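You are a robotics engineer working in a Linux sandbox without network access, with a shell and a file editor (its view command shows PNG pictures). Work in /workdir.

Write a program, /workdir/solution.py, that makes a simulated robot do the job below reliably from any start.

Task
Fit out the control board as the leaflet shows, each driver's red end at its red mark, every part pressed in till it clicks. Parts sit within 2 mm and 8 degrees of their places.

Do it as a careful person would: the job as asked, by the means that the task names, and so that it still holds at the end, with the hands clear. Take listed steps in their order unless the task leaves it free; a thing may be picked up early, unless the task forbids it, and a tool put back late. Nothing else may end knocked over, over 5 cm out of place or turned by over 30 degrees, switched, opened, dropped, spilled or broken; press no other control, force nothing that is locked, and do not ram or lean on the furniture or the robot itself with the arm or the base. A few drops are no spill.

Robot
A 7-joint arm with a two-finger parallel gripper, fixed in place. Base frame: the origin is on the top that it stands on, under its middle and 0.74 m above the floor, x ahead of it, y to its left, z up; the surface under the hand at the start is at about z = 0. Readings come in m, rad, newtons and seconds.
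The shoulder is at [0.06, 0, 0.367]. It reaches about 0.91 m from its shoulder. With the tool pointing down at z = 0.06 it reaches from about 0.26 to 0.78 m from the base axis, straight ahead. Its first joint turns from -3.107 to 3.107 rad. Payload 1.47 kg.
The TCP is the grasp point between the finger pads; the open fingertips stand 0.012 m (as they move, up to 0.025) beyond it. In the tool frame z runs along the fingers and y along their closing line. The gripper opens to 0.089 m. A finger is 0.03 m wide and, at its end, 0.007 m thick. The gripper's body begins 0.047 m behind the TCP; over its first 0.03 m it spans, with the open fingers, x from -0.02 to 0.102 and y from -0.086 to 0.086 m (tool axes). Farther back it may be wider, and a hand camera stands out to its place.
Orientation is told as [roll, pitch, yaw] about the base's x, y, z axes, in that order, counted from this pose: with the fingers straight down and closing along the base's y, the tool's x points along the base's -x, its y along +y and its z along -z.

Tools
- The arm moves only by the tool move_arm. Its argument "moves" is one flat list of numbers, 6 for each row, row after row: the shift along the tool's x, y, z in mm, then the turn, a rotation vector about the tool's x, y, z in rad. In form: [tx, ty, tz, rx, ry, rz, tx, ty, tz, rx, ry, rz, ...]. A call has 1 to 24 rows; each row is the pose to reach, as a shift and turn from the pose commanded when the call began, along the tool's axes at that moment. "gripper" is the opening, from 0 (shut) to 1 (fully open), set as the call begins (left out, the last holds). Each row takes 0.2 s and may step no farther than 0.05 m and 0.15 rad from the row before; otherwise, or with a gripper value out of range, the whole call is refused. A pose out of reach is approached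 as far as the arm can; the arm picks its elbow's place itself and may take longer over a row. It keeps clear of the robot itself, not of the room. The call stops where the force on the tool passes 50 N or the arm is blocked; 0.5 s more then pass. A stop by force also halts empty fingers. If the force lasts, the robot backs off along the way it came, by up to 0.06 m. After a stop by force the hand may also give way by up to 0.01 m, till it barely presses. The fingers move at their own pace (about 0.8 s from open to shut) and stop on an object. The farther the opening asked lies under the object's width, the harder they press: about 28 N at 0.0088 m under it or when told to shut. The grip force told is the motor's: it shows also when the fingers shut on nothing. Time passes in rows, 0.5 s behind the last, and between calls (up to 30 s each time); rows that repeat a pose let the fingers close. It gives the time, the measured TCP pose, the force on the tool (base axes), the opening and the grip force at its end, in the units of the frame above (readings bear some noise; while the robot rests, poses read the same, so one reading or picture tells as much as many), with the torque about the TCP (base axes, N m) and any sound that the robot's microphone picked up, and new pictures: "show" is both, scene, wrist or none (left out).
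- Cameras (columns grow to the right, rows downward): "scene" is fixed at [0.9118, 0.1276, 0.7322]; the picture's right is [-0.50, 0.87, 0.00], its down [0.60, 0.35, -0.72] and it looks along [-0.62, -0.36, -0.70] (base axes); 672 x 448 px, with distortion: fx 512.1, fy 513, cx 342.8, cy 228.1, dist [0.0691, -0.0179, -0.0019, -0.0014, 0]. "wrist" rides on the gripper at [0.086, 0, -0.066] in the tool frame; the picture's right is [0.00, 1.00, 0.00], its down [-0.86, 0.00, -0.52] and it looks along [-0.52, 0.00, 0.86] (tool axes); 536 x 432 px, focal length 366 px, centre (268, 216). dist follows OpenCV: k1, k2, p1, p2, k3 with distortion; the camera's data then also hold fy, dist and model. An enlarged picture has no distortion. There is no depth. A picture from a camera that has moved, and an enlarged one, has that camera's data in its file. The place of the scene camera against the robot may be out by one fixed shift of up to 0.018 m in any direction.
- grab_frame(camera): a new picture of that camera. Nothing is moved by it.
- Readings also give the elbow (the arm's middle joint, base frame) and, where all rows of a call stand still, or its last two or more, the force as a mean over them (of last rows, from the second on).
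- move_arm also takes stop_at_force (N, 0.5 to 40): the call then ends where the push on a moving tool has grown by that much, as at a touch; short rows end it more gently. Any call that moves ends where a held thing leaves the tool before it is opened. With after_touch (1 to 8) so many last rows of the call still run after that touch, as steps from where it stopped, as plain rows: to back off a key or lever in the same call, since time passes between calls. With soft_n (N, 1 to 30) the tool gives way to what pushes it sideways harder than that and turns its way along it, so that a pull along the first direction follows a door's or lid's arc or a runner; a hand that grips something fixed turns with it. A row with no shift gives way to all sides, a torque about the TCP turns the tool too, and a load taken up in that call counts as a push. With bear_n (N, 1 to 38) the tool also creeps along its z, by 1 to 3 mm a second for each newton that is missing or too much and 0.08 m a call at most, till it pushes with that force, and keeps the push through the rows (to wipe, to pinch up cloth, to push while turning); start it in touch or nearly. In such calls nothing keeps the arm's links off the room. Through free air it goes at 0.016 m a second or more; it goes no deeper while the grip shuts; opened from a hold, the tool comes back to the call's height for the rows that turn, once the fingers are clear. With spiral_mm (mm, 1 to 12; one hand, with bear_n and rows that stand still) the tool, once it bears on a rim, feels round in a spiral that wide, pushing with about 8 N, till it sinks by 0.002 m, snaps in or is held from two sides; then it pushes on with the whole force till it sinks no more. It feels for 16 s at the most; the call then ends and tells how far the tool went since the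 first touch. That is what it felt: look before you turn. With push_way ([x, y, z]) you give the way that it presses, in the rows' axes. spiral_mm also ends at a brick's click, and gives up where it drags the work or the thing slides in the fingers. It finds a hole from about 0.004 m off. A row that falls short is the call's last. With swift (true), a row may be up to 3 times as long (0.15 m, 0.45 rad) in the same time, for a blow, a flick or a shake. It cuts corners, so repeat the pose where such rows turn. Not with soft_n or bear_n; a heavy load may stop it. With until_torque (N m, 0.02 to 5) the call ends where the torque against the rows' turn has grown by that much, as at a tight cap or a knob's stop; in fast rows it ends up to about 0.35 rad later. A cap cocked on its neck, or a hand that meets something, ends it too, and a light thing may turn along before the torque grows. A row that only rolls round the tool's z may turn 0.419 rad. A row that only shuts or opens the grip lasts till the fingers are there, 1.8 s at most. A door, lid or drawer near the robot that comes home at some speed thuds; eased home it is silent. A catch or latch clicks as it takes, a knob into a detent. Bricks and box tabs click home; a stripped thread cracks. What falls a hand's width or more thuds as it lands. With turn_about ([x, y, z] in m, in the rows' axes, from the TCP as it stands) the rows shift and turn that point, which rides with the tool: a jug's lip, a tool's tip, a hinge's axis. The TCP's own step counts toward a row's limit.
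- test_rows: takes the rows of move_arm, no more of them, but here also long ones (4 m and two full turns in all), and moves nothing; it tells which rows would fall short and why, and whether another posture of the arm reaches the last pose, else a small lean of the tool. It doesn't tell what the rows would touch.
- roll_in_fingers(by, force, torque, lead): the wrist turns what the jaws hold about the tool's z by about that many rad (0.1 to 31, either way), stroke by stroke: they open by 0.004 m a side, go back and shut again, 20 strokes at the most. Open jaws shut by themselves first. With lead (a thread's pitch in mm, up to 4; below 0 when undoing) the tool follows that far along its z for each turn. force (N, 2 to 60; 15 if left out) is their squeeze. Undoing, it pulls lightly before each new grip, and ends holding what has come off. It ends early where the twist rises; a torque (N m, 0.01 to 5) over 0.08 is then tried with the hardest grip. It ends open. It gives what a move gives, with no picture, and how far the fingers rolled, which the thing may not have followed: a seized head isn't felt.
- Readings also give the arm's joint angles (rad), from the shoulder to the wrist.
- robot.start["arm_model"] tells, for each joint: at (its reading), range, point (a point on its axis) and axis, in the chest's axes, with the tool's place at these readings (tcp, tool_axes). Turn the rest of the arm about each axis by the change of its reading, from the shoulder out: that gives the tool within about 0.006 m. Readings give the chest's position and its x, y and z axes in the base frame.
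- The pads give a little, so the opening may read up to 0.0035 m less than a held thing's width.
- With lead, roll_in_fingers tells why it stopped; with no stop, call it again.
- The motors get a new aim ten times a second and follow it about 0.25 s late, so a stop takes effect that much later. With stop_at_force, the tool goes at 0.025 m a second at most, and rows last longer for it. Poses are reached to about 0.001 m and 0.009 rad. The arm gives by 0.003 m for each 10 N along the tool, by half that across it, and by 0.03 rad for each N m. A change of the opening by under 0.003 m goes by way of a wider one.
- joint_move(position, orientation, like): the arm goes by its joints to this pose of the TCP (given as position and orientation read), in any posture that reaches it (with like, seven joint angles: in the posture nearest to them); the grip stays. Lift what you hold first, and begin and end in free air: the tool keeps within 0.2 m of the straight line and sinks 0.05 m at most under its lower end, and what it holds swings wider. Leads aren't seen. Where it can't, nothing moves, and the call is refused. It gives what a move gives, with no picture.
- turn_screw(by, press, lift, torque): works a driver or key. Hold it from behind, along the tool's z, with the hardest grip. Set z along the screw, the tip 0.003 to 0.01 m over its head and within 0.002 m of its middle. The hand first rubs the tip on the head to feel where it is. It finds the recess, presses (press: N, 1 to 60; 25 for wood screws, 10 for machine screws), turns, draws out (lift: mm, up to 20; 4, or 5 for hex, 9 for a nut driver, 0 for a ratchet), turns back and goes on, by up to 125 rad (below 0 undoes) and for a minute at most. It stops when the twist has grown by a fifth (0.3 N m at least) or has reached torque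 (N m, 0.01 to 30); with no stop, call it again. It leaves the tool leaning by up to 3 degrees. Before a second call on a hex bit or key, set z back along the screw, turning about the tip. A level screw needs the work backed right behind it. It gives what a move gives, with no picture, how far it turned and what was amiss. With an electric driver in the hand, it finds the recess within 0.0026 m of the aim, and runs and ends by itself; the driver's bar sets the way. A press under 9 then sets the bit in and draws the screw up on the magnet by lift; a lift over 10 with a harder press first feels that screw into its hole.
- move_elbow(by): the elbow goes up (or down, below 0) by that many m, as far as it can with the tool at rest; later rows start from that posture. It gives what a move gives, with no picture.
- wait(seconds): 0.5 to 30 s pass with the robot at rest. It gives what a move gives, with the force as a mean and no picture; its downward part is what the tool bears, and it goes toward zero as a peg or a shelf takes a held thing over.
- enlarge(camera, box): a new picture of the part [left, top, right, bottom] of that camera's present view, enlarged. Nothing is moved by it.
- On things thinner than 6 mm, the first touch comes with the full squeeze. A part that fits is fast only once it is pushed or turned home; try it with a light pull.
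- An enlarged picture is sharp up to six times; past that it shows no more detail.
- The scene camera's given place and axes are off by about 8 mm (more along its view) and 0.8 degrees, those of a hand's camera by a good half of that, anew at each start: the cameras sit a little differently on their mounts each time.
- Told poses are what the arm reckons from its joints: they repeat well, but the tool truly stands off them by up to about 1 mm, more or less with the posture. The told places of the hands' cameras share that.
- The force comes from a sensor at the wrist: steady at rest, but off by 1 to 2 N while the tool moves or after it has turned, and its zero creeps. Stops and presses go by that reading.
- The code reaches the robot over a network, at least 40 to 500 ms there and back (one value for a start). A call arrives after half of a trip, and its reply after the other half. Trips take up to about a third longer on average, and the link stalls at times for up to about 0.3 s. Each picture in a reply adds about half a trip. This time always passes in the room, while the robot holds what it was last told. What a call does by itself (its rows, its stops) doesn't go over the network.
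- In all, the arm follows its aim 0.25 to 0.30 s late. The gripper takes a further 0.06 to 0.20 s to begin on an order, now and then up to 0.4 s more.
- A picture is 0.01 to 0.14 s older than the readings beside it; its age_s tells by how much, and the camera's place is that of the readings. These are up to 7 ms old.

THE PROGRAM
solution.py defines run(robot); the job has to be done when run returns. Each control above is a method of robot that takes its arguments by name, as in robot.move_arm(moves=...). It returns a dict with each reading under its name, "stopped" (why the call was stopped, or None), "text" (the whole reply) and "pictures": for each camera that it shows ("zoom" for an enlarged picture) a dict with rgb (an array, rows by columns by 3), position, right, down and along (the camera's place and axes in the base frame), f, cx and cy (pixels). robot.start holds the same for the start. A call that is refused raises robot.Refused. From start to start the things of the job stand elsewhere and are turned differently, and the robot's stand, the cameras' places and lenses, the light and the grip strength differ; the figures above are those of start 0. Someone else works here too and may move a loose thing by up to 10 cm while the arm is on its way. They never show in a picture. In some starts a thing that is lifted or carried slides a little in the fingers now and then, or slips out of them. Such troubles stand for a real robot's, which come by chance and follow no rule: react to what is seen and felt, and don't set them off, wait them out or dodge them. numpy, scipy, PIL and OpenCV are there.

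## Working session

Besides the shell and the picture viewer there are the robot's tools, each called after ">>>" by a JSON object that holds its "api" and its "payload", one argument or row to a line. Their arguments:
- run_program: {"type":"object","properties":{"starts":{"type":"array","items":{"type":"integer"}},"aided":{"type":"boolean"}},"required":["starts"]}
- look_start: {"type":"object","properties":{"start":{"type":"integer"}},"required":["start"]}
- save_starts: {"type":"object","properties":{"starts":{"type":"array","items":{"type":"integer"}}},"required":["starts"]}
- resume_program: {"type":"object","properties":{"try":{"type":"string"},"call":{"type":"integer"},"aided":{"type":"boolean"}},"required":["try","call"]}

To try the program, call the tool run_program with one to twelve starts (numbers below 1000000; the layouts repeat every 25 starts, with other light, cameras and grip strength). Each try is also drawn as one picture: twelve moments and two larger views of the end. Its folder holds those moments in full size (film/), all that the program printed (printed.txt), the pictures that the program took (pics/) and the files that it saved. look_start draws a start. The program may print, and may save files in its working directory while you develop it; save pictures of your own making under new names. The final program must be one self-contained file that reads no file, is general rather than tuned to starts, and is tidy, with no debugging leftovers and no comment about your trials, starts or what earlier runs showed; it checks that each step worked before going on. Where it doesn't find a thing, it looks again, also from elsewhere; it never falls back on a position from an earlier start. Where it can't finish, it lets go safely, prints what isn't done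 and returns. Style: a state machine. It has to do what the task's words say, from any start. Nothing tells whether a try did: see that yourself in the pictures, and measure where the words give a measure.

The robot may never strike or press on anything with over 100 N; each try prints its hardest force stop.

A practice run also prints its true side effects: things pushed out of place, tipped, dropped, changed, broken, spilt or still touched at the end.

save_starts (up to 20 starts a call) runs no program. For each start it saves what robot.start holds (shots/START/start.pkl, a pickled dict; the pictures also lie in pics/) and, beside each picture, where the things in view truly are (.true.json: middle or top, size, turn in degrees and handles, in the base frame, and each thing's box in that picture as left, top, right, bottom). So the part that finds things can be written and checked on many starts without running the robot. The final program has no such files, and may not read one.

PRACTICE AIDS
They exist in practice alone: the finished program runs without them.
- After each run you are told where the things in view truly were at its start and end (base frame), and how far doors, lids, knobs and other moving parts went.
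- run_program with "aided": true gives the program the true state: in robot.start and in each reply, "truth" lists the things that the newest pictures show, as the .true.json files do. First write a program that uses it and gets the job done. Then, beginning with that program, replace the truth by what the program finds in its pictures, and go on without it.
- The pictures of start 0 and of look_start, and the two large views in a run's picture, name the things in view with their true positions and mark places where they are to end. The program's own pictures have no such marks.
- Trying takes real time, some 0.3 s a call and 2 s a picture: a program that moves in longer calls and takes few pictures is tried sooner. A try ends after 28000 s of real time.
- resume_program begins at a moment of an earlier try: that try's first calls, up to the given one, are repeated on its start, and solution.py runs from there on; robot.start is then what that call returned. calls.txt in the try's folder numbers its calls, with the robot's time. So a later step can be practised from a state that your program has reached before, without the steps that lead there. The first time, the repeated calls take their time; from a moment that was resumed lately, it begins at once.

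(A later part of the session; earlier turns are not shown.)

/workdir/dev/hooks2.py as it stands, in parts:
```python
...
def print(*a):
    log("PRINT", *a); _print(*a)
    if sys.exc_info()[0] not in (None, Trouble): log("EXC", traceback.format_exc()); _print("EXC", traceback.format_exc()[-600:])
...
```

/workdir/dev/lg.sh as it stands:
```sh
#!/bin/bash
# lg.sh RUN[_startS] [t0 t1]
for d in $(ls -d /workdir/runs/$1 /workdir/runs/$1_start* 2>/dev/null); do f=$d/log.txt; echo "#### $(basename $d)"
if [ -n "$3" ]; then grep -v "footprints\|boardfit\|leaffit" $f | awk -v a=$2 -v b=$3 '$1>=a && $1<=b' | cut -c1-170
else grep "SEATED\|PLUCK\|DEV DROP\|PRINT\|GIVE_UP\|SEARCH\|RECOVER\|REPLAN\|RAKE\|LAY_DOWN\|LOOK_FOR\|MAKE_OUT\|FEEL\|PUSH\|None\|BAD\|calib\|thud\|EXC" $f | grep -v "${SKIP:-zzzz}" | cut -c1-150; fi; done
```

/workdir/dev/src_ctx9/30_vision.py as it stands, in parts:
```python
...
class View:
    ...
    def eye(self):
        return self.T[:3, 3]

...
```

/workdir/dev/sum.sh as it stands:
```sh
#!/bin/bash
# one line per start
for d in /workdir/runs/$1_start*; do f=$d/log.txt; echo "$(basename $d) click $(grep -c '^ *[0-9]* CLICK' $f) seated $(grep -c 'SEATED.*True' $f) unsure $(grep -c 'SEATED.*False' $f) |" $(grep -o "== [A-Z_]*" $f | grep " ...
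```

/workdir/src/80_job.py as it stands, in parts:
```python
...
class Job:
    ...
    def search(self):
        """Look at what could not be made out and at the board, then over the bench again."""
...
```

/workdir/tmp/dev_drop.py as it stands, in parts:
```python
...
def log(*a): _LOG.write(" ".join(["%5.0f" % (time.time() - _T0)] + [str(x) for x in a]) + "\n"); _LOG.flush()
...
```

```bash
cd /workdir; dev/sum.sh 029; dev/lg.sh 029_start46
```

```text
029_start41 click 12 seated 12 unsure 0 | lay_down:1 look_for_it:3 pluck:1 rake:1 recover:2 replan:7 review:1 bad 0 exc 0 thud 0
029_start44 click 12 seated 12 unsure 0 | make_out:1 replan:3 bad 0 exc 0 thud 0
029_start46 click 10 seated 10 unsure 0 | give_up:2 lay_down:2 look_for_it:6 pluck:3 rake:4 recover:7 replan:17 search:5 bad 0 exc 0 thud 3
029_start49 click 12 seated 12 unsure 0 | feel:2 look_for_it:1 recover:2 replan:2 bad 0 exc 0 thud 0
029_start52 click 12 seated 12 unsure 0 | rake:1 replan:2 search:1 bad 0 exc 0 thud 0
029_start54 click 12 seated 12 unsure 0 | recover:2 replan:3 bad 0 exc 0 thud 0
029_start58 click 12 seated 12 unsure 0 | replan:2 bad 0 exc 0 thud 0
029_start62 click 12 seated 12 unsure 0 | replan:3 bad 0 exc 0 thud 0
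#### 029_start46
   22 calib True (487.6 -177.6 -0.3) yaw -44.9 tilt 0.1 [ 0.28 -0.54 14.04 -2.1  -3.98  2.18]
  308 SEATED X pokes 0 carries 1 [-0.03 -0.10 0.37 | 0.1 0.0 0.2] True
  352 SEATED Y pokes 0 carries 1 [-0.09 -0.01 0.37 | -0.1 0.1 0.2] True
  376 == REPLAN Z t241
  396 SEATED Z pokes 0 carries 1 [-0.08 0.07 0.20 | -0.1 -0.1 0.1] True
  444 SEATED E0 pokes 0 carries 1 [0.24 0.04 0.52 | 0.0 0.2 0.3] True
  497 PRINT Trouble: the arm did not get through (the held thing left the tool; the commanded pose is now the measured one).
  497 == RECOVER E1 t355
  498 == LOOK_FOR_IT E1 t356
  508 == SEARCH E1 t364
  662   plan extruder driver None 0.3s
  662 == RAKE E1 t465
  669   plan extruder driver None 0.8s
  669 == PLUCK E1 t465
  680   PLUCK plan extruder driver w11.0 slant 28 11.1s
  690 PRINT Trouble: the fingers did not close on the part.
  690 == RECOVER E1 t487
  698   plan extruder driver None 0.5s
  698 == RAKE E1 t493
  703   plan extruder driver None 0.5s
  703 == PLUCK E1 t493
  710   PLUCK plan extruder driver w30.0 slant 24 6.7s
  722 == LAY_DOWN E1 t519
  722 PRINT Trouble: the part has slipped out of the fingers.
  722 == RECOVER E1 t519
  723 == LOOK_FOR_IT E1 t520
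  749   plan extruder driver None 1.7s
  749 == RAKE E1 t542
  754   plan extruder driver None 0.6s
  754 == PLUCK E1 t542
  762   PLUCK plan extruder driver w14.0 slant 26 7.5s
  780 == LAY_DOWN E1 t572
  799 == LOOK_FOR_IT E1 t599
  866 == REPLAN E1 t646
  877 == REPLAN E1 t646
  886 == REPLAN E1 t646
  894 == REPLAN E1 t646
  902 == REPLAN E1 t646
  912 == REPLAN E1 t646
  921 == REPLAN E1 t646
  934 == REPLAN E1 t646
  944 == REPLAN E1 t646
  953 == REPLAN E1 t646
  962 == REPLAN E1 t646
  972 == REPLAN E1 t646
  980 == REPLAN E1 t646
 1000 == GIVE_UP E1 t723
 1025 PRINT Trouble: the arm did not get through (the held thing left the tool; the commanded pose is now the measured one).
 1025 == RECOVER 20 A t756
 1025 == LOOK_FOR_IT 20 A t757
 1046 PRINT Trouble: the part is no longer between the fingers.
 1046 == RECOVER 20 A t783
 1061   plan yellow fuse None 0.7s
 1165 SEATED 20 A pokes 0 carries 4 [0.41 0.16 -0.07 | -0.0 -0.1 -0.0] True
 1171   plan red fuse None 0.9s
 1171 == RAKE 10 A t930
 1235 == REPLAN 10 A t1016
 1268 SEATED 10 A pokes 0 carries 2 [-0.39 0.03 -0.15 | 0.4 -0.1 -0.1] True
 1284 == REPLAN HOT END t1072
 1306 SEATED HOT END pokes 0 carries 1 [-0.00 0.24 0.19 | 0.3 -0.1 -0.1] True
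 1403 SEATED FAN pokes 0 carries 3 [0.19 0.08 -0.06 | 0.2 -0.3 0.5] True
 1421    ! t1265 [ 427.  -222.6  104.6] F [ 0.5  2.4 -0.4] heard: thud stopped: the held thing left the tool; the commanded pose is now the measured o
 1421 PRINT Trouble: the arm did not get through (the held thing left the tool; the commanded pose is now the measured one).
 1421 == RECOVER 24 V IN t1265
 1422 == LOOK_FOR_IT 24 V IN t1266
 1453    ! t1308 [ 206.8 -257.9   84.8] F [ 3.  -2.1  0. ] heard: thud stopped: the held thing left the tool; the commanded pose is now the measured o
 1453 PRINT Trouble: the arm did not get through (the held thing left the tool; the commanded pose is now the measured one).
 1453 == RECOVER 24 V IN t1308
 1453    ! t1310 [ 206.9 -257.7   84.6] F [ 3.1 -2.2  0. ] mean force: [3.12, -2.23, 0.16] heard: thud
 1453 == LOOK_FOR_IT 24 V IN t1310
 1458 == SEARCH 24 V IN t1316
 1492 == SEARCH 24 V IN t1363
 1567 == SEARCH 24 V IN t1461
 1651 == SEARCH 24 V IN t1529
 1651 == GIVE_UP 24 V IN t1529
 1677 == REPLAN RELAY t1577
 1705 SEATED RELAY pokes 0 carries 1 [-0.25 0.05 0.18 | 0.0 -1.0 0.1] True
 1740 SEATED USB pokes 0 carries 1 [0.68 -0.00 1.30 | 0.2 0.3 -0.4] True
 1740 PRINT Not done: E1, 24 V IN.
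```

```bash
cd /workdir; grep -n " ! t\|swing" runs/029_start46/log.txt | grep -v "heard: snap" | cut -c1-220; echo; grep -n " ! t\|swing" runs/029_start41/log.txt | grep -v "heard: snap" | cut -c1-220
```

```text
94:  330    swing False [-0.26  0.21 -0.04  2.44 -0.14  0.38 -2.53] got [ 1.81  0.72 -2.43  2.33  0.45  1.41 -1.48] F [-0.2 -0.3 -0.1]
214:  497    ! t355 [527.3 -45.  249.5] F [ 0.5 -7.2  0. ] stopped: the held thing left the tool; the commanded pose is now the measured one
274:  721    ! t517 [445.9 210.6  33.7] F [ 0.   0.1 -0.2] stopped in row 3: the held thing left the tool; the commanded pose is now the measured one
285:  739    swing True [ 0.71  0.   -0.03  2.11 -0.15  1.07 -1.2 ] got [ 0.2   0.01  0.49  2.11 -0.16  1.07 -1.2 ] F [ 0.5 -0.2  0.4]
299:  797    ! t594 [384.2 243.2  37.9] F [-0.1  0.1  0.8] stopped in row 6: force
372:  993    ! t717 [367.2 241.9  28. ] F [-0.1  0.2  0. ] stopped in row 10: force
389: 1025    ! t756 [ 509.1 -368.7   95. ] F [-1.   3.6 -0.5] stopped: the held thing left the tool; the commanded pose is now the measured one
393: 1027    swing True [-0.73  0.26 -0.    2.05 -0.    0.83  2.8 ] got [-0.68  0.26 -0.05  2.05  0.02  0.83  2.79] F [-2.1  3.5 -0.4]
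433: 1086    ! t828 [ 375.  -404.1   31.6] F [ 0.   0.1 -0.2] stopped in row 11: force
447: 1114    ! t862 [ 492.2 -389.7   43. ] F [0.3 0.  0.2] stopped in row 10: force
509: 1213    ! t989 [330.3 -97.   42.6] F [0.  0.3 0.1] stopped in row 10: force
511: 1217    swing True [-0.33  0.01 -0.    2.9  -0.    0.23 -2.29] got [-0.59  0.01  0.26  2.9  -0.01  0.23 -2.29] F [-0.2  0.5 -0.3]
610: 1330    ! t1140 [ 351.2 -274.4   31.6] F [ 0.1 -0.2  0.3] stopped in row 12: force
622: 1348    swing False [-0.44  0.93 -0.04  1.47 -0.39  1.72  2.8 ] got [-0.76  0.65 -0.01  1.89  0.02  1.13  0.01] F [-0.4  0.  -0.3]
625: 1356    ! t1180 [ 377.5 -276.8   27.6] F [-0.1  0.   0.2] stopped in row 10: force
677: 1421    ! t1265 [ 427.  -222.6  104.6] F [ 0.5  2.4 -0.4] heard: thud stopped: the held thing left the tool; the commanded pose is now the measured one
692: 1439    swing True [-0.62  0.31 -0.14  1.82 -0.06  1.42  2.92] got [-0.57  0.31 -0.19  1.83 -0.04  1.42  2.9 ] F [-2.1  3.4 -1. ]
693: 1440    swing True [-0.58  1.24 -0.2   1.   -0.02  1.94  2.9 ] got [-0.58  1.24 -0.19  1.   -0.03  1.94  2.9 ] F [-2.9  3.1 -1.2]
699: 1453    ! t1308 [ 206.8 -257.9   84.8] F [ 3.  -2.1  0. ] heard: thud stopped: the held thing left the tool; the commanded pose is now the measured one
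702: 1453    ! t1310 [ 206.9 -257.7   84.6] F [ 3.1 -2.2  0. ] mean force: [3.12, -2.23, 0.16] heard: thud
704: 1455    swing True [-1.06 -0.17  0.    2.57 -0.    0.74  0.12] got [-1.06 -0.17 -0.    2.57  0.    0.74  0.12] F [ 2.9 -3.1  1.2]
707: 1457    swing True [-0.39  0.03  0.    2.36  0.    0.49 -0.  ] got [-0.67  0.03  0.28  2.36 -0.02  0.5   0.02] F [ 2.6 -3.4  1.7]
713: 1460    swing True [-0.39  0.42 -0.    2.26 -0.    0.46 -0.  ] got [-0.39  0.43 -0.01  2.25  0.    0.47 -0.01] F [ 3.  -3.2  1.2]
718: 1467    swing True [-0.78 -0.4  -0.02  2.69  0.32  1.08 -2.34] got [-0.73 -0.4  -0.06  2.69  0.3   1.06 -2.33] F [ 2.8 -2.6  1.8]
721: 1470    swing True [-1.1   0.59  0.07  1.69  0.96  0.94 -1.99] got [-1.11  0.59  0.07  1.69  0.96  0.94 -2.  ] F [ 2.7 -3.2  2.7]
727: 1479    swing True [-0.61  0.93  0.11  1.19  0.86  0.67 -1.48] got [-0.62  0.93  0.13  1.19  0.84  0.66 -1.47] F [ 2.4 -3.1  2.7]
732: 1483    swing True [-0.43  0.36  0.02  1.84  0.39  1.05 -1.99] got [-0.44  0.36  0.03  1.85  0.39  1.04 -1.99] F [ 2.6 -2.5  1.8]
735: 1485    swing True [-0.68  0.56 -0.03  2.    0.05 -0.21 -0.02] got [-0.68  0.56 -0.03  2.    0.08 -0.21 -0.04] F [ 2.1 -3.   2.7]
738: 1487    swing True [-0.91 -0.26  0.    2.66 -0.04  0.91 -0.15] got [-0.89 -0.26 -0.02  2.66 -0.04  0.91 -0.15] F [ 3.3 -2.9  0.7]
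750: 1497    swing True [-0.39  0.42 -0.    2.26 -0.    0.46 -0.39] got [-0.36  0.42 -0.03  2.26  0.03  0.46 -0.41] F [ 2.7 -3.4  1.2]
753: 1499    swing True [-0.85  0.04 -0.    2.56 -0.09  0.7  -0.26] got [-0.82  0.04 -0.04  2.56 -0.08  0.7  -0.27] F [ 3.  -3.1  0.9]
756: 1501    swing True [-0.65  0.6  -0.    1.72 -0.02  0.99 -0.11] got [-0.63  0.6  -0.01  1.72 -0.02  0.99 -0.11] F [ 2.9 -3.4  0.7]
759: 1503    swing True [-0.51 -0.24 -0.    2.87  0.    0.68  0.01] got [-0.53 -0.24  0.03  2.87  0.02  0.69 -0.  ] F [ 3.1 -3.3  0.8]
762: 1505    swing True [-0.61  0.64  0.01  2.22 -0.1  -0.5   0.03] got [-0.63  0.64  0.04  2.22 -0.08 -0.5   0.  ] F [ 2.2 -3.1  2.8]
765: 1507    swing True [-0.15  0.29  0.    2.23  0.09  0.79  0.32] got [-0.14  0.28  0.    2.23  0.09  0.79  0.32] F [ 2.9 -2.9  1. ]
768: 1508    swing True [-0.12  1.01 -0.29  1.47 -0.03 -0.08  0.38] got [-0.11  1.01 -0.3   1.47 -0.06 -0.07  0.41] F [ 2.1 -3.2  2.6]
771: 1512    swing True [-0.14  0.08 -0.2   1.8   0.02  1.27  0.17] got [-0.12  0.07 -0.23  1.81  0.02  1.26  0.17] F [ 2.9 -3.1  1. ]
772: 1512    swing True [ 0.78 -0.02 -0.    2.32 -0.15  0.97 -0.69] got [ 0.43 -0.02  0.35  2.32 -0.14  0.97 -0.7 ] F [ 2.5 -2.5  0.6]
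781: 1545    swing True [-0.69  1.11  0.12  1.23  0.15  0.02 -0.31] got [-0.7   1.11  0.13  1.24  0.09  0.01 -0.26] F [ 2.3 -3.1  2.7]
786: 1549    swing True [-0.68  0.39 -0.02  2.09 -0.23  0.74 -1.04] got [-0.68  0.39 -0.02  2.09 -0.24  0.74 -1.03] F [ 3.3 -3.6  0.7]
789: 1551    swing True [ 0.4  -0.29  0.    2.92 -0.03  0.69 -0.09] got [ 0.39 -0.29  0.02  2.92 -0.03  0.69 -0.1 ] F [ 3.  -3.4  0.4]
793: 1557    swing True [-0.26  0.51  0.    1.87  0.06  0.93  0.23] got [-0.25  0.51 -0.01  1.87  0.06  0.93  0.24] F [ 3.1 -3.2  0.6]
796: 1560    swing True [-0.98  1.09  0.18  1.19  0.77  0.2  -1.14] got [-0.99  1.1   0.21  1.19  0.74  0.19 -1.13] F [ 1.9 -2.9  2.7]
799: 1561    swing True [-0.49  1.21 -0.02  1.06 -0.04  0.1   0.07] got [-0.49  1.21 -0.03  1.06 -0.04  0.09  0.07] F [ 2.4 -3.3  2.8]
802: 1564    swing True [-0.5   0.34 -0.    1.72 -0.01  0.77  0.03] got [-0.5   0.33  0.    1.73 -0.01  0.76  0.04] F [ 2.3 -3.5  1.4]
810: 1572    swing True [-0.39  0.42 -0.    2.26 -0.    0.46 -0.39] got [-0.39  0.42  0.    2.26  0.    0.46 -0.4 ] F [ 2.7 -3.3  1.3]
813: 1574    swing True [-0.41 -0.15  0.    2.32 -0.13  1.11 -0.65] got [-0.39 -0.16 -0.01  2.33 -0.13  1.1  -0.65] F [ 2.8 -3.6  0.8]
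816: 1577    swing True [-0.55  0.61 -0.01  1.28 -0.07  0.91  0.21] got [-0.52  0.61 -0.06  1.27 -0.03  0.92  0.2 ] F [ 2.4 -3.   1.7]
819: 1579    swing True [ 0.17 -0.79 -0.01  2.77  0.06  0.82 -0.18] got [ 0.17 -0.79 -0.    2.77  0.06  0.82 -0.18] F [ 2.6 -3.2  1.9]
826: 1620    swing True [-0.4   0.74 -0.08  1.34 -0.47  0.34  0.68] got [-0.38  0.74 -0.11  1.34 -0.42  0.34  0.65] F [ 1.8 -3.1  2.5]
831: 1625    swing True [-0.9   0.6   0.07  1.59  0.3   0.18 -0.4 ] got [-0.91  0.6   0.08  1.59  0.28  0.18 -0.39] F [ 1.8 -3.1  2.4]
834: 1627    swing True [-0.28  0.56  0.02  1.34  0.22  0.96 -0.68] got [-0.29  0.56  0.02  1.35  0.21  0.95 -0.68] F [ 2.6 -3.1  1.3]
837: 1630    swing True [-0.22  0.15 -0.    1.27 -0.    1.72 -0.53] got [-0.21  0.15 -0.01  1.27  0.01  1.72 -0.53] F [ 2.8 -3.2  1. ]
838: 1631    swing True [ 0.67 -0.03  0.    2.19 -0.12  1.12 -0.63] got [ 0.26 -0.04  0.41  2.19 -0.11  1.11 -0.64] F [ 2.6 -2.7  0.5]
846: 1653    swing True [-0.21  0.18 -0.    1.99 -0.    0.98 -0.6 ] got [-0.18  0.18 -0.03  1.98  0.01  0.98 -0.61] F [ 2.7 -3.8  0.9]
847: 1654    swing True [-0.21  0.54 -0.    2.06 -0.    0.55 -0.6 ] got [-0.19  0.54 -0.02  2.05  0.02  0.55 -0.61] F [ 2.7 -3.1  0.8]

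104:  253    swing False [ 0.82  0.57 -0.    1.7  -0.01  1.47  0.03] got [-0.44  0.83  0.13  1.88  0.38  1.48 -2.86] F [-0.2 -0.1 -0.4]
107:  261    ! t206 [359.9 316.2  35.2] F [0.1 0.  0.3] stopped in row 11: force
227:  416    swing False [ 0.75  0.49 -0.    1.81 -0.02  1.36 -0.03] got [ 1.57  0.72 -0.43  2.34 -0.99  0.99  2.86] F [ 0.   0.3 -0.2]
230:  429    ! t414 [379.  293.4  35.8] F [0.4 0.2 0.3] stopped in row 10: force
304:  572    ! t566 [458.6 189.7  42.2] F [-0.2  0.1  0.4] stopped in row 10: force
360:  669    ! t673 [  13.8 -289.2   43. ] F [ 0.  -0.4  0.4] stopped in row 9: force
420:  763    ! t779 [264.3 -58.4  76. ] F [ 0.1 -0.1  0. ] stopped in row 1: the held thing left the tool; the commanded pose is now the measured one
455:  904    ! t894 [587.2  -7.6  26.5] F [-0.1  0.1  0.6] stopped in row 11: force
478:  973    ! t964 [398.7 267.4  28. ] F [ 0.3 -0.1  0.3] stopped in row 10: force
```

```bash
cd /workdir; dev/lg.sh 029_start46 465 1002 | grep -v "fingers\|LAG\|scan:" | cut -c1-165
```

```text
#### 029_start46
  471   #90 id STRAY relay mid [269.9 270.2  14.5] yaw 71 tilt 90 q 0.49 s 0.22 (free 0.50 0.25 low -6.2) rest d 200 21.6s
  480   #91 id extruder driver mid [342.3 205.4  11.4] yaw 139 tilt 0 q 0.85 s 0.84 (free 0.85 0.84 low -0.5) rest d 161 8.2s
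  480   plan extruder driver w13.9 slant 0>0 final True to [ 548. -199.   19.] grip [ 0.  -1.6 31.9] 0.5s
  480 == REACH E1 t318
  484   refit #93 q 0.92 s 0.90 [-0.29 -0.03 -0.52 | -0.1 -0.2 0.1]
  486   refit #94 q 0.89 s 0.89 [-0.01 0.16 0.14 | -0.1 -0.0 0.0]
  490 == BRING E1 t350
  492   grip #95 q 0.89 s 0.93  change [-0.01 -0.23 0.05 | 0.1 0.0 -0.3] w 14.0 
  497    ! t355 [527.3 -45.  249.5] F [ 0.5 -7.2  0. ] stopped: the held thing left the tool; the commanded pose is now the measured one
  497 PRINT Trouble: the arm did not get through (the held thing left the tool; the commanded pose is now the measured one).
  497 == RECOVER E1 t355
  498 == LOOK_FOR_IT E1 t356
  504   #96 id relay mid [ 563.4 -106.1   11.6] yaw 10 tilt 0 q 0.90 s 0.92 (free 0.91 0.93 low -0.6) rest d 310 3.9s
  508 == SEARCH E1 t364
  532   #100 id STRAY relay mid [256.  248.8   6.6] yaw 1 tilt 90 q 0.50 s 0.22 (free 0.52 0.28 low 8.3) rest d 159 16.8s
  551   #102 id STRAY relay mid [245.8 269.1   6.6] yaw 43 tilt 90 q 0.43 s 0.12 (free 0.44 0.14 low 8.6) rest d 229 13.1s
  559   #103 id STRAY axis driver mid [178.9 120.5  11.5] yaw -142 tilt 142 q 0.47 s 0.24 (free 0.47 0.24 low -1.6) FREE d 304 8.1s
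  589   #108 id STRAY relay mid [254.6 250.1   6.6] yaw -176 tilt 90 q 0.50 s 0.25 (free 0.51 0.31 low -0.0) rest d 346 14.0s
  599   #109 id STRAY axis driver mid [163.  109.1   9. ] yaw -114 tilt 34 q 0.42 s 0.06 (free 0.42 0.06 low -6.7) FREE d 363 10.0s
  643   #110 id extruder driver mid [458.7 198.2   7.3] yaw -173 tilt 99 q 0.77 s 0.88 (free 0.67 0.69 low -1.8) rest d 337 43.7s
  643 == INSPECT E1 t415
  662   #112 id extruder driver mid [458.6 198.1   7.2] yaw -174 tilt 99 q 0.89 s 0.89 (free 0.89 0.89 low -0.5) rest d 219 3.2s
  662   plan extruder driver None 0.3s
  662 == RAKE E1 t465
  669   plan extruder driver None 0.8s
  669 == PLUCK E1 t465
  680   PLUCK plan extruder driver w11.0 slant 28 11.1s
  680 == REACH E1 t465
  686   refit #114 q 0.85 s 0.87 [0.47 -0.10 -0.39 | -0.1 0.2 -0.1]
  688   refit #115 q 0.79 s 0.85 [-0.03 0.12 -0.31 | -0.0 0.1 0.0]
  690 == RECOVER E1 t487
  692 == INSPECT E1 t490
  697   #116 id extruder driver mid [458.1 198.    7.2] yaw -178 tilt 99 q 0.85 s 0.89 (free 0.85 0.89 low -0.6) rest d 216 3.4s
  698   plan extruder driver None 0.5s
  698 == RAKE E1 t493
  703   plan extruder driver None 0.5s
  703 == PLUCK E1 t493
  710   PLUCK plan extruder driver w30.0 slant 24 6.7s
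  710 == REACH E1 t493
  716   refit #118 q 0.86 s 0.91 [0.28 -0.10 -0.61 | -0.0 0.1 -0.1]
  718   refit #119 q 0.87 s 0.88 [-0.19 -0.09 0.21 | -0.0 0.0 -0.0]
  721    ! t517 [445.9 210.6  33.7] F [ 0.   0.1 -0.2] stopped in row 3: the held thing left the tool; the commanded pose is now the measured one
  722 == LAY_DOWN E1 t519
  722 == RECOVER E1 t519
  723 == LOOK_FOR_IT E1 t520
  730   #120 id extruder driver mid [456.6 195.6   7.2] yaw -179 tilt 100 q 0.82 s 0.83 (free 0.83 0.86 low -0.6) rest d 315 3.5s
  735 == INSPECT E1 t533
  739    swing True [ 0.71  0.   -0.03  2.11 -0.15  1.07 -1.2 ] got [ 0.2   0.01  0.49  2.11 -0.16  1.07 -1.2 ] F [ 0.5 -0.2  0.4]
  747   #123 id extruder driver mid [456.4 196.3   7.2] yaw -180 tilt 99 q 0.84 s 0.88 (free 0.84 0.88 low -0.9) rest d 218 5.9s
  749   plan extruder driver None 1.7s
  749 == RAKE E1 t542
  754   plan extruder driver None 0.6s
  754 == PLUCK E1 t542
  762   PLUCK plan extruder driver w14.0 slant 26 7.5s
  762 == REACH E1 t542
  771   refit #125 q 0.89 s 0.89 [0.07 -0.26 -0.66 | -0.0 -0.0 -0.1]
  774   refit #126 q 0.86 s 0.88 [-0.17 -0.24 0.17 | 0.1 0.1 0.0]
  780 == LAY_DOWN E1 t572
  797    ! t594 [384.2 243.2  37.9] F [-0.1  0.1  0.8] stopped in row 6: force
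  799 == LOOK_FOR_IT E1 t599
  820   #127 id STRAY relay mid [237.7 255.4   9.9] yaw -72 tilt 88 q 0.43 s 0.12 (free 0.43 0.12 low -1.2) FREE d 301 16.2s
  827   #128 id extruder driver mid [398.4 242.4   7.3] yaw -178 tilt 99 q 0.72 s 0.84 (free 0.62 0.78 low -1.7) rest d 314 7.1s
  830 == INSPECT E1 t617
  840   #131 id extruder driver mid [398.4 242.1   7.2] yaw -178 tilt 99 q 0.85 s 0.89 (free 0.86 0.90 low -0.7) rest d 158 5.3s
  849   plan extruder driver w13.9 slant 2>2 final False to [ 380. -387.    8.] grip [23.5 -1.6 21. ] 8.6s
  849 == REACH E1 t623
  855   refit #133 q 0.81 s 0.87 [0.50 0.42 -0.65 | 0.0 0.4 -0.1]
  857   refit #134 q 0.72 s 0.88 [0.10 0.05 0.26 | -0.1 0.1 0.0]
  862 == BRING E1 t646
  863   grip #135 q 0.76 s 0.91  change [0.12 -0.11 -0.21 | -0.1 0.1 0.5] w 14.0 
  866 == REPLAN E1 t646
  872   plan extruder driver w13.9 slant -1>2 final False to [ 379. -378.    8.] grip [23.3 -1.7 21. ] 6.5s
  872 == BRING E1 t646
  875   grip #136 q 0.77 s 0.92  change [-0.00 -0.00 0.00 | 0.0 0.1 -0.0] w 14.0 
  877 == REPLAN E1 t646
  881   plan extruder driver w13.9 slant -1>2 final False to [ 371. -388.    8.] grip [23.3 -1.7 21. ] 4.4s
  881 == BRING E1 t646
  885   grip #137 q 0.77 s 0.91  change [0.00 -0.01 -0.01 | 0.0 -0.0 -0.0] w 14.0 
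  886 == REPLAN E1 t646
  889   plan extruder driver w13.9 slant -1>2 final False to [ 381. -382.    8.] grip [23.3 -1.7 21. ] 2.7s
  889 == BRING E1 t646
  893   grip #138 q 0.75 s 0.91  change [0.01 -0.01 -0.02 | -0.0 -0.0 -0.0] w 14.0 
  894 == REPLAN E1 t646
  897   plan extruder driver w13.9 slant -1>2 final False to [ 380. -387.    8.] grip [23.3 -1.8 21. ] 3.2s
  897 == BRING E1 t646
  901   grip #139 q 0.76 s 0.91  change [-0.01 -0.01 0.02 | 0.0 -0.0 -0.0] w 14.0 
  902 == REPLAN E1 t646
  907   plan extruder driver w13.9 slant -1>2 final False to [ 379. -378.    8.] grip [23.3 -1.8 21. ] 5.0s
  907 == BRING E1 t646
  911   grip #140 q 0.77 s 0.92  change [0.01 -0.01 -0.02 | -0.0 -0.0 -0.0] w 14.0 
  912 == REPLAN E1 t646
  917   plan extruder driver w13.9 slant -1>2 final False to [ 371. -388.    8.] grip [23.3 -1.8 21. ] 4.2s
  917 == BRING E1 t646
  920   grip #141 q 0.76 s 0.92  change [-0.00 -0.01 0.00 | 0.0 -0.0 -0.0] w 14.0 
  921 == REPLAN E1 t646
  927   plan extruder driver w13.9 slant -1>2 final False to [ 381. -382.    8.] grip [23.3 -1.8 21. ] 5.9s
  927 == BRING E1 t646
  930   grip #142 q 0.76 s 0.92  change [-0.01 -0.01 0.02 | 0.0 0.0 -0.0] w 14.0 
  934 == REPLAN E1 t646
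  939   plan extruder driver w13.9 slant -1>2 final False to [ 380. -387.    8.] grip [23.3 -1.8 21. ] 5.4s
  939 == BRING E1 t646
  943   grip #143 q 0.76 s 0.92  change [0.00 -0.00 -0.01 | 0.0 -0.0 -0.0] w 14.0 
  944 == REPLAN E1 t646
  948   plan extruder driver w13.9 slant -1>2 final False to [ 379. -378.    8.] grip [23.3 -1.8 21. ] 3.8s
  948 == BRING E1 t646
  952   grip #144 q 0.76 s 0.92  change [-0.00 -0.01 0.02 | 0.0 0.0 -0.0] w 14.0 
  953 == REPLAN E1 t646
  957   plan extruder driver w13.9 slant -1>2 final False to [ 371. -388.    8.] grip [23.3 -1.8 21. ] 3.9s
  957 == BRING E1 t646
  960   grip #145 q 0.77 s 0.92  change [-0.01 -0.01 -0.01 | 0.0 -0.0 -0.0] w 14.0 
  962 == REPLAN E1 t646
  966   plan extruder driver w13.9 slant -1>2 final False to [ 381. -382.    8.] grip [23.3 -1.8 21. ] 3.7s
  966 == BRING E1 t646
  970   grip #146 q 0.76 s 0.92  change [0.00 -0.00 0.00 | -0.0 -0.0 -0.0] w 14.0 
  972 == REPLAN E1 t646
  975   plan extruder driver w13.9 slant -1>2 final False to [ 376. -389.    8.] grip [23.3 -1.8 21. ] 3.6s
  975 == BRING E1 t646
  979   grip #147 q 0.76 s 0.92  change [0.01 -0.00 -0.02 | 0.0 0.0 -0.0] w 14.0 
  980 == REPLAN E1 t646
  983   plan extruder driver w13.9 slant -1>2 final False to [390. 244.   8.] grip [23.3 -1.8 21. ] 3.7s
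  983 == BRING E1 t646
  987   grip #148 q 0.76 s 0.92  change [-0.03 -0.01 0.03 | -0.0 0.0 -0.0] w 14.0 
  989   grip #149 q 0.76 s 0.91  change [0.01 -0.00 0.00 | -0.0 0.1 -0.0] w 14.0 
  989 == SET_DOWN E1 t711
  993    ! t717 [367.2 241.9  28. ] F [-0.1  0.2  0. ] stopped in row 10: force
  995 == INSPECT E1 t720
 1000   #150 id extruder driver mid [385.6 243.4   7.2] yaw -179 tilt 99 q 0.81 s 0.86 (free 0.81 0.86 low -0.4) rest d 153 3.0s
 1000 == GIVE_UP E1 t723
 1000 == INSPECT 20 A t723
```

```bash
cd /workdir; dev/lg.sh 029_start46 1403 1460 | grep -v "LAG\|scan:" | cut -c1-165; grep -n " 126[0-9]\.\| 125[0-9]\.\| 130[0-9]\." runs/029_start46/calls.txt | cut -d: -f2 | paste -sd';'
```

```text
#### 029_start46
 1403   #286 board here [0.10 0.19 0.25 | -0.1 0.2 -0.0]
 1403 SEATED FAN pokes 0 carries 3 [0.19 0.08 -0.06 | 0.2 -0.3 0.5] True
 1403 == INSPECT 24 V IN t1240
 1408   #287 id wide plug mid [ 375.3 -405.     9.7] yaw 135 tilt 0 q 0.90 s 0.87 (free 0.93 0.92 low -1.3) rest d 158 2.1s
 1409   plan wide plug w15.1 slant 0>0 final True to [ 423. -164.   22.] grip [ 0.   0.5 27.6] 0.7s
 1409 == REACH 24 V IN t1244
 1411   refit #289 q 0.93 s 0.91 [-0.36 0.93 -0.47 | 0.2 0.2 0.3]
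 1413   refit #290 q 0.90 s 0.88 [0.32 -0.13 -0.02 | -0.1 0.1 -0.1]
 1415    fingers 0.0 -> 14.8 F [0.  0.1 0.3] 28.1
 1417 == BRING 24 V IN t1260
 1417   grip #291 q 0.80 s 0.89  change [0.14 -0.14 0.15 | -0.6 0.1 -0.1] w 14.8 
 1421    ! t1265 [ 427.  -222.6  104.6] F [ 0.5  2.4 -0.4] heard: thud stopped: the held thing left the tool; the commanded pose is now the measured one
 1421 PRINT Trouble: the arm did not get through (the held thing left the tool; the commanded pose is now the measured one).
 1421 == RECOVER 24 V IN t1265
 1422 == LOOK_FOR_IT 24 V IN t1266
 1427   #292 id wide plug mid [ 352.8 -304.3   10.1] yaw 151 tilt 180 q 0.74 s 0.81 (free 0.77 0.88 low 0.6) rest d 345 2.2s
 1429 == INSPECT 24 V IN t1274
 1433   #295 id wide plug mid [ 352.7 -303.6    9.8] yaw 151 tilt 180 q 0.75 s 0.84 (free 0.79 0.92 low -0.5) rest d 154 1.8s
 1435   plan wide plug w15.1 slant 60>30 final False to [ 205. -239.   12.] grip [-3.8  0.5 26.1] 2.1s
 1435 == REACH 24 V IN t1277
 1439    swing True [-0.62  0.31 -0.14  1.82 -0.06  1.42  2.92] got [-0.57  0.31 -0.19  1.83 -0.04  1.42  2.9 ] F [-2.1  3.4 -1. ]
 1440    swing True [-0.58  1.24 -0.2   1.   -0.02  1.94  2.9 ] got [-0.58  1.24 -0.19  1.   -0.03  1.94  2.9 ] F [-2.9  3.1 -1.2]
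 1441   refit #297 q 0.90 s 0.90 [0.26 -0.55 -0.02 | 0.4 -0.2 0.5]
 1443   refit #298 q 0.88 s 0.88 [0.10 -0.02 -0.03 | -0.2 0.3 -0.0]
 1444    fingers 0.0 -> 15.3 F [ 0.1  0.1 -0.2] 28.5
 1447 == BRING 24 V IN t1302
 1448   grip #299 q 0.78 s 0.85  change [0.26 -0.11 0.08 | -0.5 0.3 0.3] w 15.3 
 1453    ! t1308 [ 206.8 -257.9   84.8] F [ 3.  -2.1  0. ] heard: thud stopped: the held thing left the tool; the commanded pose is now the measured one
 1453 PRINT Trouble: the arm did not get through (the held thing left the tool; the commanded pose is now the measured one).
 1453 == RECOVER 24 V IN t1308
 1453    ! t1310 [ 206.9 -257.7   84.6] F [ 3.1 -2.2  0. ] mean force: [3.12, -2.23, 0.16] heard: thud
 1453 == LOOK_FOR_IT 24 V IN t1310
 1455    swing True [-1.06 -0.17  0.    2.57 -0.    0.74  0.12] got [-1.06 -0.17 -0.    2.57  0.    0.74  0.12] F [ 2.9 -3.1  1.2]
 1457    swing True [-0.39  0.03  0.    2.36  0.    0.49 -0.  ] got [-0.67  0.03  0.28  2.36 -0.02  0.5   0.02] F [ 2.6 -3.4  1.7]
 1458 == SEARCH 24 V IN t1316
 1460    swing True [-0.39  0.42 -0.    2.26 -0.    0.46 -0.  ] got [-0.39  0.43 -0.01  2.25  0.    0.47 -0.01] F [ 3.  -3.2  1.2]
681 1250.5 s joint_move;682 1250.6 s enlarge;683 1253.7 s move_arm;684 1253.8 s enlarge;685 1255.7 s move_arm;686 1256.8 s wait;687 1258.5 s move_arm;688 1260.2 s move_arm;689 1260.3 s enlarge;690 1261.9 s joint_move;691 1264.9 s joint_move;692 1266.1 s wait;693 1268.2 s move_arm;694 1269.8 s joint_move;695 1269.9 s grab_frame;710 1300.0 s move_arm;711 1301.7 s move_arm;712 1301.8 s enlarge;713 1304.4 s joint_move;714 1308.5 s joint_move;715 1309.6 s wait
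```

```bash
cd /workdir; cat > dev/slips.py <<'EOF'
import re,glob,sys,numpy as np,math
num=lambda s:np.array([float(x) for x in re.findall(r'-?\d+\.?\d*',s)])
for f in sorted(glob.glob('/workdir/runs/%s_start*/log.txt'%sys.argv[1])):
    L=open(f).read().splitlines()
    if any('DEV DROP' in l for l in L): continue
    c=[l for l in L if 'calib True' in l]
    if not c: continue
    b=num(c[0].split('True')[1])[:4]; a=math.radians(b[3]); Rm=np.array([[math.cos(a),-math.sin(a)],[math.sin(a),math.cos(a)]]); uv=lambda p:((p[:2]-b[:2])@Rm).round().astype(int)
    kind=None;src=None;dst=None;ncar=sum('fingers 0.0 ->' in l for l in L);state='';mids={};stop=None;pl=False
    for i,l in enumerate(L):
        m=re.search(r'id ([a-z ]+) mid \[(.*?)\]',l)
        if m: mids.setdefault(m[1],[]).append(num(m[2]))
        m=re.search(r' plan ([a-z ]+) w.* to \[(.*?)\]',l)
        if m:
            kind=m[1];dst=num(m[2]);pl=False
            if 'slant -1' not in l: src=mids[kind][-1]
        if 'PLUCK plan' in l: pl=True
        if 'held thing left' in l and ' ! ' in l: stop=num(re.search(r'\[(.*?)\]',l)[1])
        if 'PRINT Trouble' in l and ('held thing' in l or 'slipped' in l):
            land=None
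            for k in L[i:]:
                m=re.search(r'id %s mid \[(.*?)\] yaw \S+ tilt (\d+)'%kind,k)
                if m and (not any(np.linalg.norm(num(m[1])-p)<6 for p in mids[kind] if p is not src) or np.linalg.norm(num(m[1])-src)<15): land=num(m[1]);break
                if 'GIVE_UP' in k or 'SEATED' in k: break
            print(f.split('/')[-2],ncar,kind,state,'PLUCK' if pl else '','from',uv(src),'to',uv(dst),'stop',None if stop is None else (uv(stop),int(stop[2])),'land',None if land is None else (uv(land),int(land[2]),m[2]), 'THUD' if any('thud' in k for k in L[i-2:i+3]) else '');stop=None
        m=re.search(r'== ([A-Z_]+)',l)
        if m: state=m[1]
EOF
python3 dev/slips.py '0[12]?' | sed 's/array//g' | cut -c1-170; ls -d runs/02[1-9]_* | grep -v "023\|024\|028" | wc -l
```

```text
015_start1 51 red fuse FEEL  from [319 -50] to [-59  -6] stop None land (([-62, -19]), 14, '88') 
018_start8 5 axis driver ALIGN  from [-138  144] to [-29  28] stop None land (([-28,  30]), 23, '29') 
018_start8 5 axis driver LAY_DOWN  from [-29  31] to [-169 -180] stop (([-28,  31]), 111) land (([-262,   59]), 11, '0') 
019_start8 20 extruder driver BRING  from [-235   88] to [58 27] stop (([ 4, 57]), 103) land (([-115,   90]), 11, '0') 
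019_start8 20 yellow fuse BRING  from [260 161] to [-209  136] stop (([265, 158]), 77) land (([238, 138]), 2, '87') 
021_start9 19 stick BRING  from [-144  164] to [ 58 -10] stop None land (([-7, 50]), 24, '79') 
021_start9 19 stick BRING  from [-8 50] to [-115 -225] stop (([-121, -219]), 181) land (([-106, -208]), 11, '54') THUD
022_start10 16 extruder driver ALIGN  from [-250  205] to [29 28] stop (([29, 26]), 68) land (([50, 20]), 24, '90') 
022_start22 7 axis driver BRING  from [-104   92] to [-58  27] stop (([-59,  27]), 99) land (([-82,  72]), 10, '102') 
022_start24 17 wide plug BRING  from [455 209] to [ -70 -179] stop (([ -88, -161]), 121) land (([ -39, -296]), 7, '90') 
025_start35 17 narrow plug BRING  from [310  18] to [ 17 -36] stop (([ 38, -34]), 100) land (([162,  -2]), 6, '90') 
025_start43 16 red fuse BRING  from [180 134] to [-218  119] stop (([-16, 185]), 129) land (([132, 105]), 2, '87') THUD
025_start43 16 red fuse BRING  from [132 105] to [-218  119] stop (([-200,  135]), 94) land (([-266,   91]), 2, '87') 
025_start48 19 extruder driver BRING  from [-100 -114] to [29 27] stop None land (([ -98, -115]), 11, '0') 
025_start48 19 extruder driver BRING  from [ -99 -115] to [29 27] stop (([-11, -35]), 116) land (([-174,   24]), 7, '99') 
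027_start29 18 axis driver BRING  from [-135  -85] to [-58  27] stop (([-58,  25]), 100) land (([-129,  -75]), 11, '0') 
027_start29 18 wide plug BRING  from [124 -31] to [ -67 -183] stop (([ -71, -179]), 118) land (([-84, -83]), 7, '90') 
027_start39 17 extruder driver BRING  from [-219   29] to [29 27] stop (([-88,  56]), 100) land (([-165,   45]), 11, '0') 
029_start41 19 yellow fuse BRING  from [ 302 -108] to [-324  -77] stop None land (([-405, -130]), 2, '87') 
029_start41 19 narrow plug ALIGN  from [-7 69] to [-16 -36] stop (([-16, -42]), 76) land (([-29, -32]), 27, '118') 
029_start46 20 extruder driver BRING  from [-373  169] to [58 27] stop (([-65, 122]), 249) land (([-286,  246]), 7, '99') 
029_start46 20 extruder driver LAY_DOWN PLUCK from [-373  169] to [58 27] stop (([-304,  246]), 33) land (([-360,  235]), 7, '99') 
029_start46 20 yellow fuse BRING  from [54 95] to [ 161 -144] stop (([ 150, -120]), 95) land (([  5, -73]), 2, '87') 
029_start46 20 wide plug BRING  from [  81 -240] to [-55 -36] stop (([-11, -75]), 104) land (([  -6, -185]), 10, '180') THUD
029_start46 20 wide plug BRING  from [  -7 -184] to [-157 -243] stop (([-142, -255]), 84) land None THUD
029_start49 18 axis driver BRING  from [-225  111] to [-58  27] stop None land None 
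029_start49 18 axis driver BRING  from [-125 -167] to [-29  27] stop (([-126, -166]), 52) land (([-128, -161]), 11, '0') 
47
```

```bash
cd /workdir; ls runs/029_start41; ls runs/029_start41/pics | tail -3; grep -n "leaflet\|leaffit" runs/029_start41/log.txt | cut -c1-200; dev/lg.sh 029_start41 | cut -c1-120; cat runs/029_start41/printed.txt | head
```

```text
calls.txt
dbg
film
film.png
log.txt
pics
printed.txt
solution.py
754_zoom.png
755_zoom.json
755_zoom.png
6:    9    footprints leaflet [0.79, 0.6, 0.59, 0.58, 0.53, 0.47]
7:    9    leaffit [ 388.64 -266.06   -0.04] s 0.55 0.7970663999393046
8:    9 leaflet ('(388.6 -266.1 -0.0) yaw -137.1 tilt 26.8', array([ 454.34, -336.75,   -0.01]))
#### 029_start41
   31 calib True (283.1 -99.6 -0.2) yaw -135.0 tilt 0.1 [-0.23  0.25  8.73 -6.01  0.28 -2.46]
  190 == REPLAN X t131
  217 SEATED X pokes 0 carries 1 [-0.00 -0.10 0.30 | 0.3 0.0 -0.2] True
  245 == REPLAN Y t188
  301 SEATED Y pokes 0 carries 2 [-0.02 -0.01 0.15 | -0.1 -0.0 -0.1] True
  325 == REPLAN Z t289
  346 SEATED Z pokes 0 carries 1 [0.03 0.00 0.06 | -0.3 -0.0 0.3] True
  392 SEATED E0 pokes 0 carries 1 [-0.01 0.06 0.20 | -0.0 0.1 0.3] True
  475 SEATED E1 pokes 0 carries 2 [0.02 0.08 0.42 | 0.0 0.2 0.3] True
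  504 == REPLAN 20 A t502
  511 PRINT Trouble: the part has slipped out of the fingers.
  511 == RECOVER 20 A t507
  512 == LOOK_FOR_IT 20 A t508
  633 SEATED 20 A pokes 0 carries 3 [0.17 -0.20 0.02 | 0.2 -0.3 0.0] True
  724 SEATED 10 A pokes 0 carries 2 [-0.35 0.05 -0.20 | -0.3 0.2 -0.1] True
  743 == REPLAN HOT END t762
  752 == REPLAN HOT END t768
  765 PRINT Trouble: the part has slipped out of the fingers.
  765 == RECOVER HOT END t780
  767 == LOOK_FOR_IT HOT END t784
  862   plan narrow plug None 1.0s
  862 == RAKE HOT END t822
  864   plan narrow plug None 0.7s
  864 == PLUCK HOT END t822
  870   PLUCK plan narrow plug w16.0 slant 24 6.8s
  890 == LAY_DOWN HOT END t872
  906 == LOOK_FOR_IT HOT END t900
 1027 SEATED HOT END pokes 0 carries 4 [0.05 -0.36 0.72 | -0.1 -0.2 0.4] True
 1072 SEATED FAN pokes 0 carries 1 [-0.21 0.20 -0.20 | 0.2 -0.1 0.0] True
 1088 == REPLAN 24 V IN t1126
 1115 SEATED 24 V IN pokes 0 carries 1 [-0.04 0.07 -0.25 | -0.0 0.2 0.0] True
 1156 SEATED RELAY pokes 0 carries 1 [-0.19 0.23 -0.06 | -0.1 -0.3 -0.6] True
 1211 SEATED USB pokes 0 carries 1 [-0.03 0.76 1.20 | -0.4 0.1 -0.3] True
 1212 PRINT All parts are fitted.
Trouble: the part has slipped out of the fingers.
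Trouble: the part has slipped out of the fingers.
All parts are fitted.
```

View /workdir/runs/029_start41/film.png

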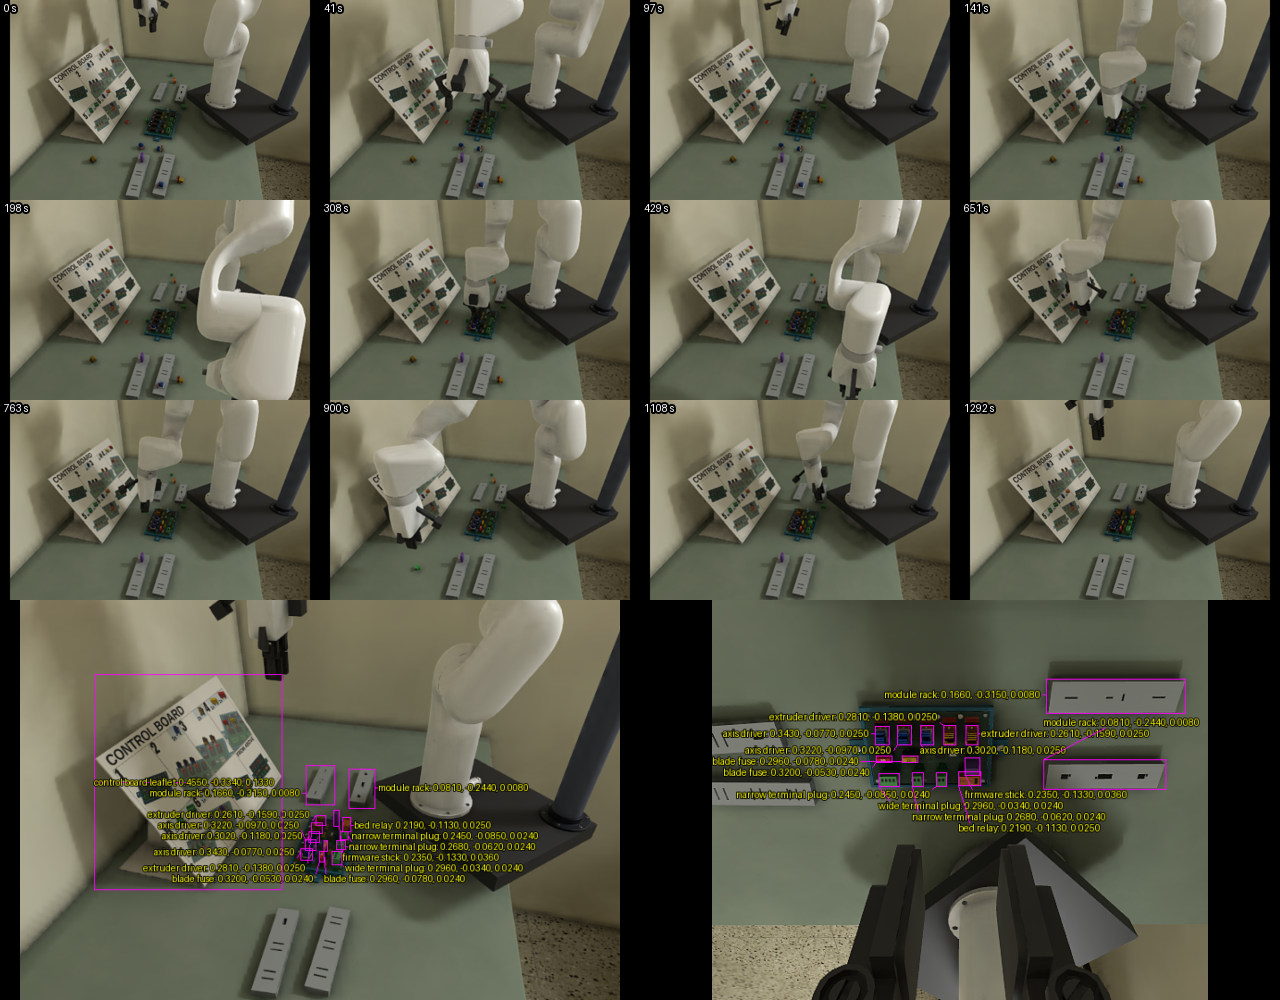

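```bash
cd /workdir; python3 - <<'EOF'
import cv2,glob,numpy as np
fs=sorted(glob.glob('runs/029_start41/film/*.png')); a=cv2.imread(fs[0],0).astype('f4'); H,W=a.shape; print(a.shape)
box=np.s_[int(.36*H):int(.55*H),int(.13*W):int(.24*W)]
for f in fs:
    b=cv2.imread(f,0).astype('f4'); M=np.eye(2,3,dtype='f4')
    try: cc,M=cv2.findTransformECC(a[box],b[box],M,cv2.MOTION_TRANSLATION); print(f[-12:],M[:,2].round(2),round(cc,3))
    except Exception as e: print(f,'x')
EOF
dev/lg.sh 029_start41 633 700 | grep -v "LAG\|scan:" | cut -c1-165; grep -n "LEAFLET" src/20_models.py
```

```text
(400, 640)
lm/00_0s.png [-0. -0.] 1.0
m/01_41s.png [0.09 0.03] 0.972
m/02_97s.png [0.02 0.02] 0.988
/03_141s.png [-0.12  0.02] 0.988
/04_198s.png [-1.7  -0.26] 0.903
/05_308s.png [-1.8  -0.35] 0.984
/06_429s.png [-1.7  -0.32] 0.958
/07_651s.png [-1.77 -0.3 ] 0.983
/08_763s.png [-1.75 -0.31] 0.983
/09_900s.png [-1.76 -0.41] 0.642
10_1108s.png [-1.78 -0.31] 0.984
11_1292s.png [-1.65 -0.3 ] 0.97
#### 029_start41
  633   #159 board here [0.21 -0.09 -0.41 | 0.1 -0.0 0.0]
  633 SEATED 20 A pokes 0 carries 3 [0.17 -0.20 0.02 | 0.2 -0.3 0.0] True
  633 == INSPECT 10 A t633
  641   #160 id red fuse mid [ 410.2 -189.1    2.2] yaw 42 tilt 87 q 0.78 s 0.84 (free 0.80 0.87 low -1.2) rest d 162 3.9s
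  644   plan red fuse w19.0 slant 4>4 final False to [  22. -289.   17.] grip [ 6.1  0.  26. ] 3.2s
  644 == REACH 10 A t639
  650   refit #162 q 0.94 s 0.92 [-0.46 0.44 0.49 | 0.1 0.2 -0.1]
  652   refit #163 q 0.92 s 0.92 [-0.26 0.15 -0.30 | 0.1 0.3 -0.1]
  654    fingers 0.0 -> 18.9 F [-0.4  0.1  0.1] 27.6
  657 == BRING 10 A t662
  658   grip #164 q 0.84 s 0.81  change [-0.30 0.13 0.38 | -0.5 0.3 0.4] w 18.9 
  664   grip #165 q 0.89 s 0.87  change [-0.02 0.00 0.06 | -0.0 -0.2 0.1] w 18.9 
  664 == SET_DOWN 10 A t667
  669    ! t673 [  13.8 -289.2   43. ] F [ 0.  -0.4  0.4] stopped in row 9: force
  672 == INSPECT 10 A t677
  679   #166 id red fuse mid [  19.6 -288.9   17.1] yaw -90 tilt 87 q 0.89 s 0.84 (free 0.92 0.90 low 14.3) rest d 159 4.2s
  682   plan red fuse w19.0 slant 72>15 final True to [320. -54.  21.] grip [-7.4  0.  33.1] 2.3s
  682 == REACH 10 A t680
  687   refit #168 q 0.92 s 0.92 [-0.53 -0.40 -0.46 | -0.6 -0.7 -0.1]
  689   refit #169 q 0.76 s 0.90 [-0.22 0.12 0.02 | 0.3 -0.2 0.2]
  691    fingers 0.0 -> 19.2 F [-0.2  0.3  0.3] 28.1
  693 == BRING 10 A t703
  694   grip #170 q 0.76 s 0.88  change [-0.00 0.02 0.29 | 0.5 0.5 -0.7] w 19.2 
196:LEAFLET_LEAN = pose(turn(-EX * 26.8 * DEG))
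197:LEAFLET = Kind("leaflet", [box("paper", 420, (0, 1), (0, 297))], [box("paper", 420, (0, 170), (0, 297))],
206:    LEAFLET: ("paper", 0.0, 0.5, [(-0.7, 480, 40), (1.7, 420, (0, 20))]),
```

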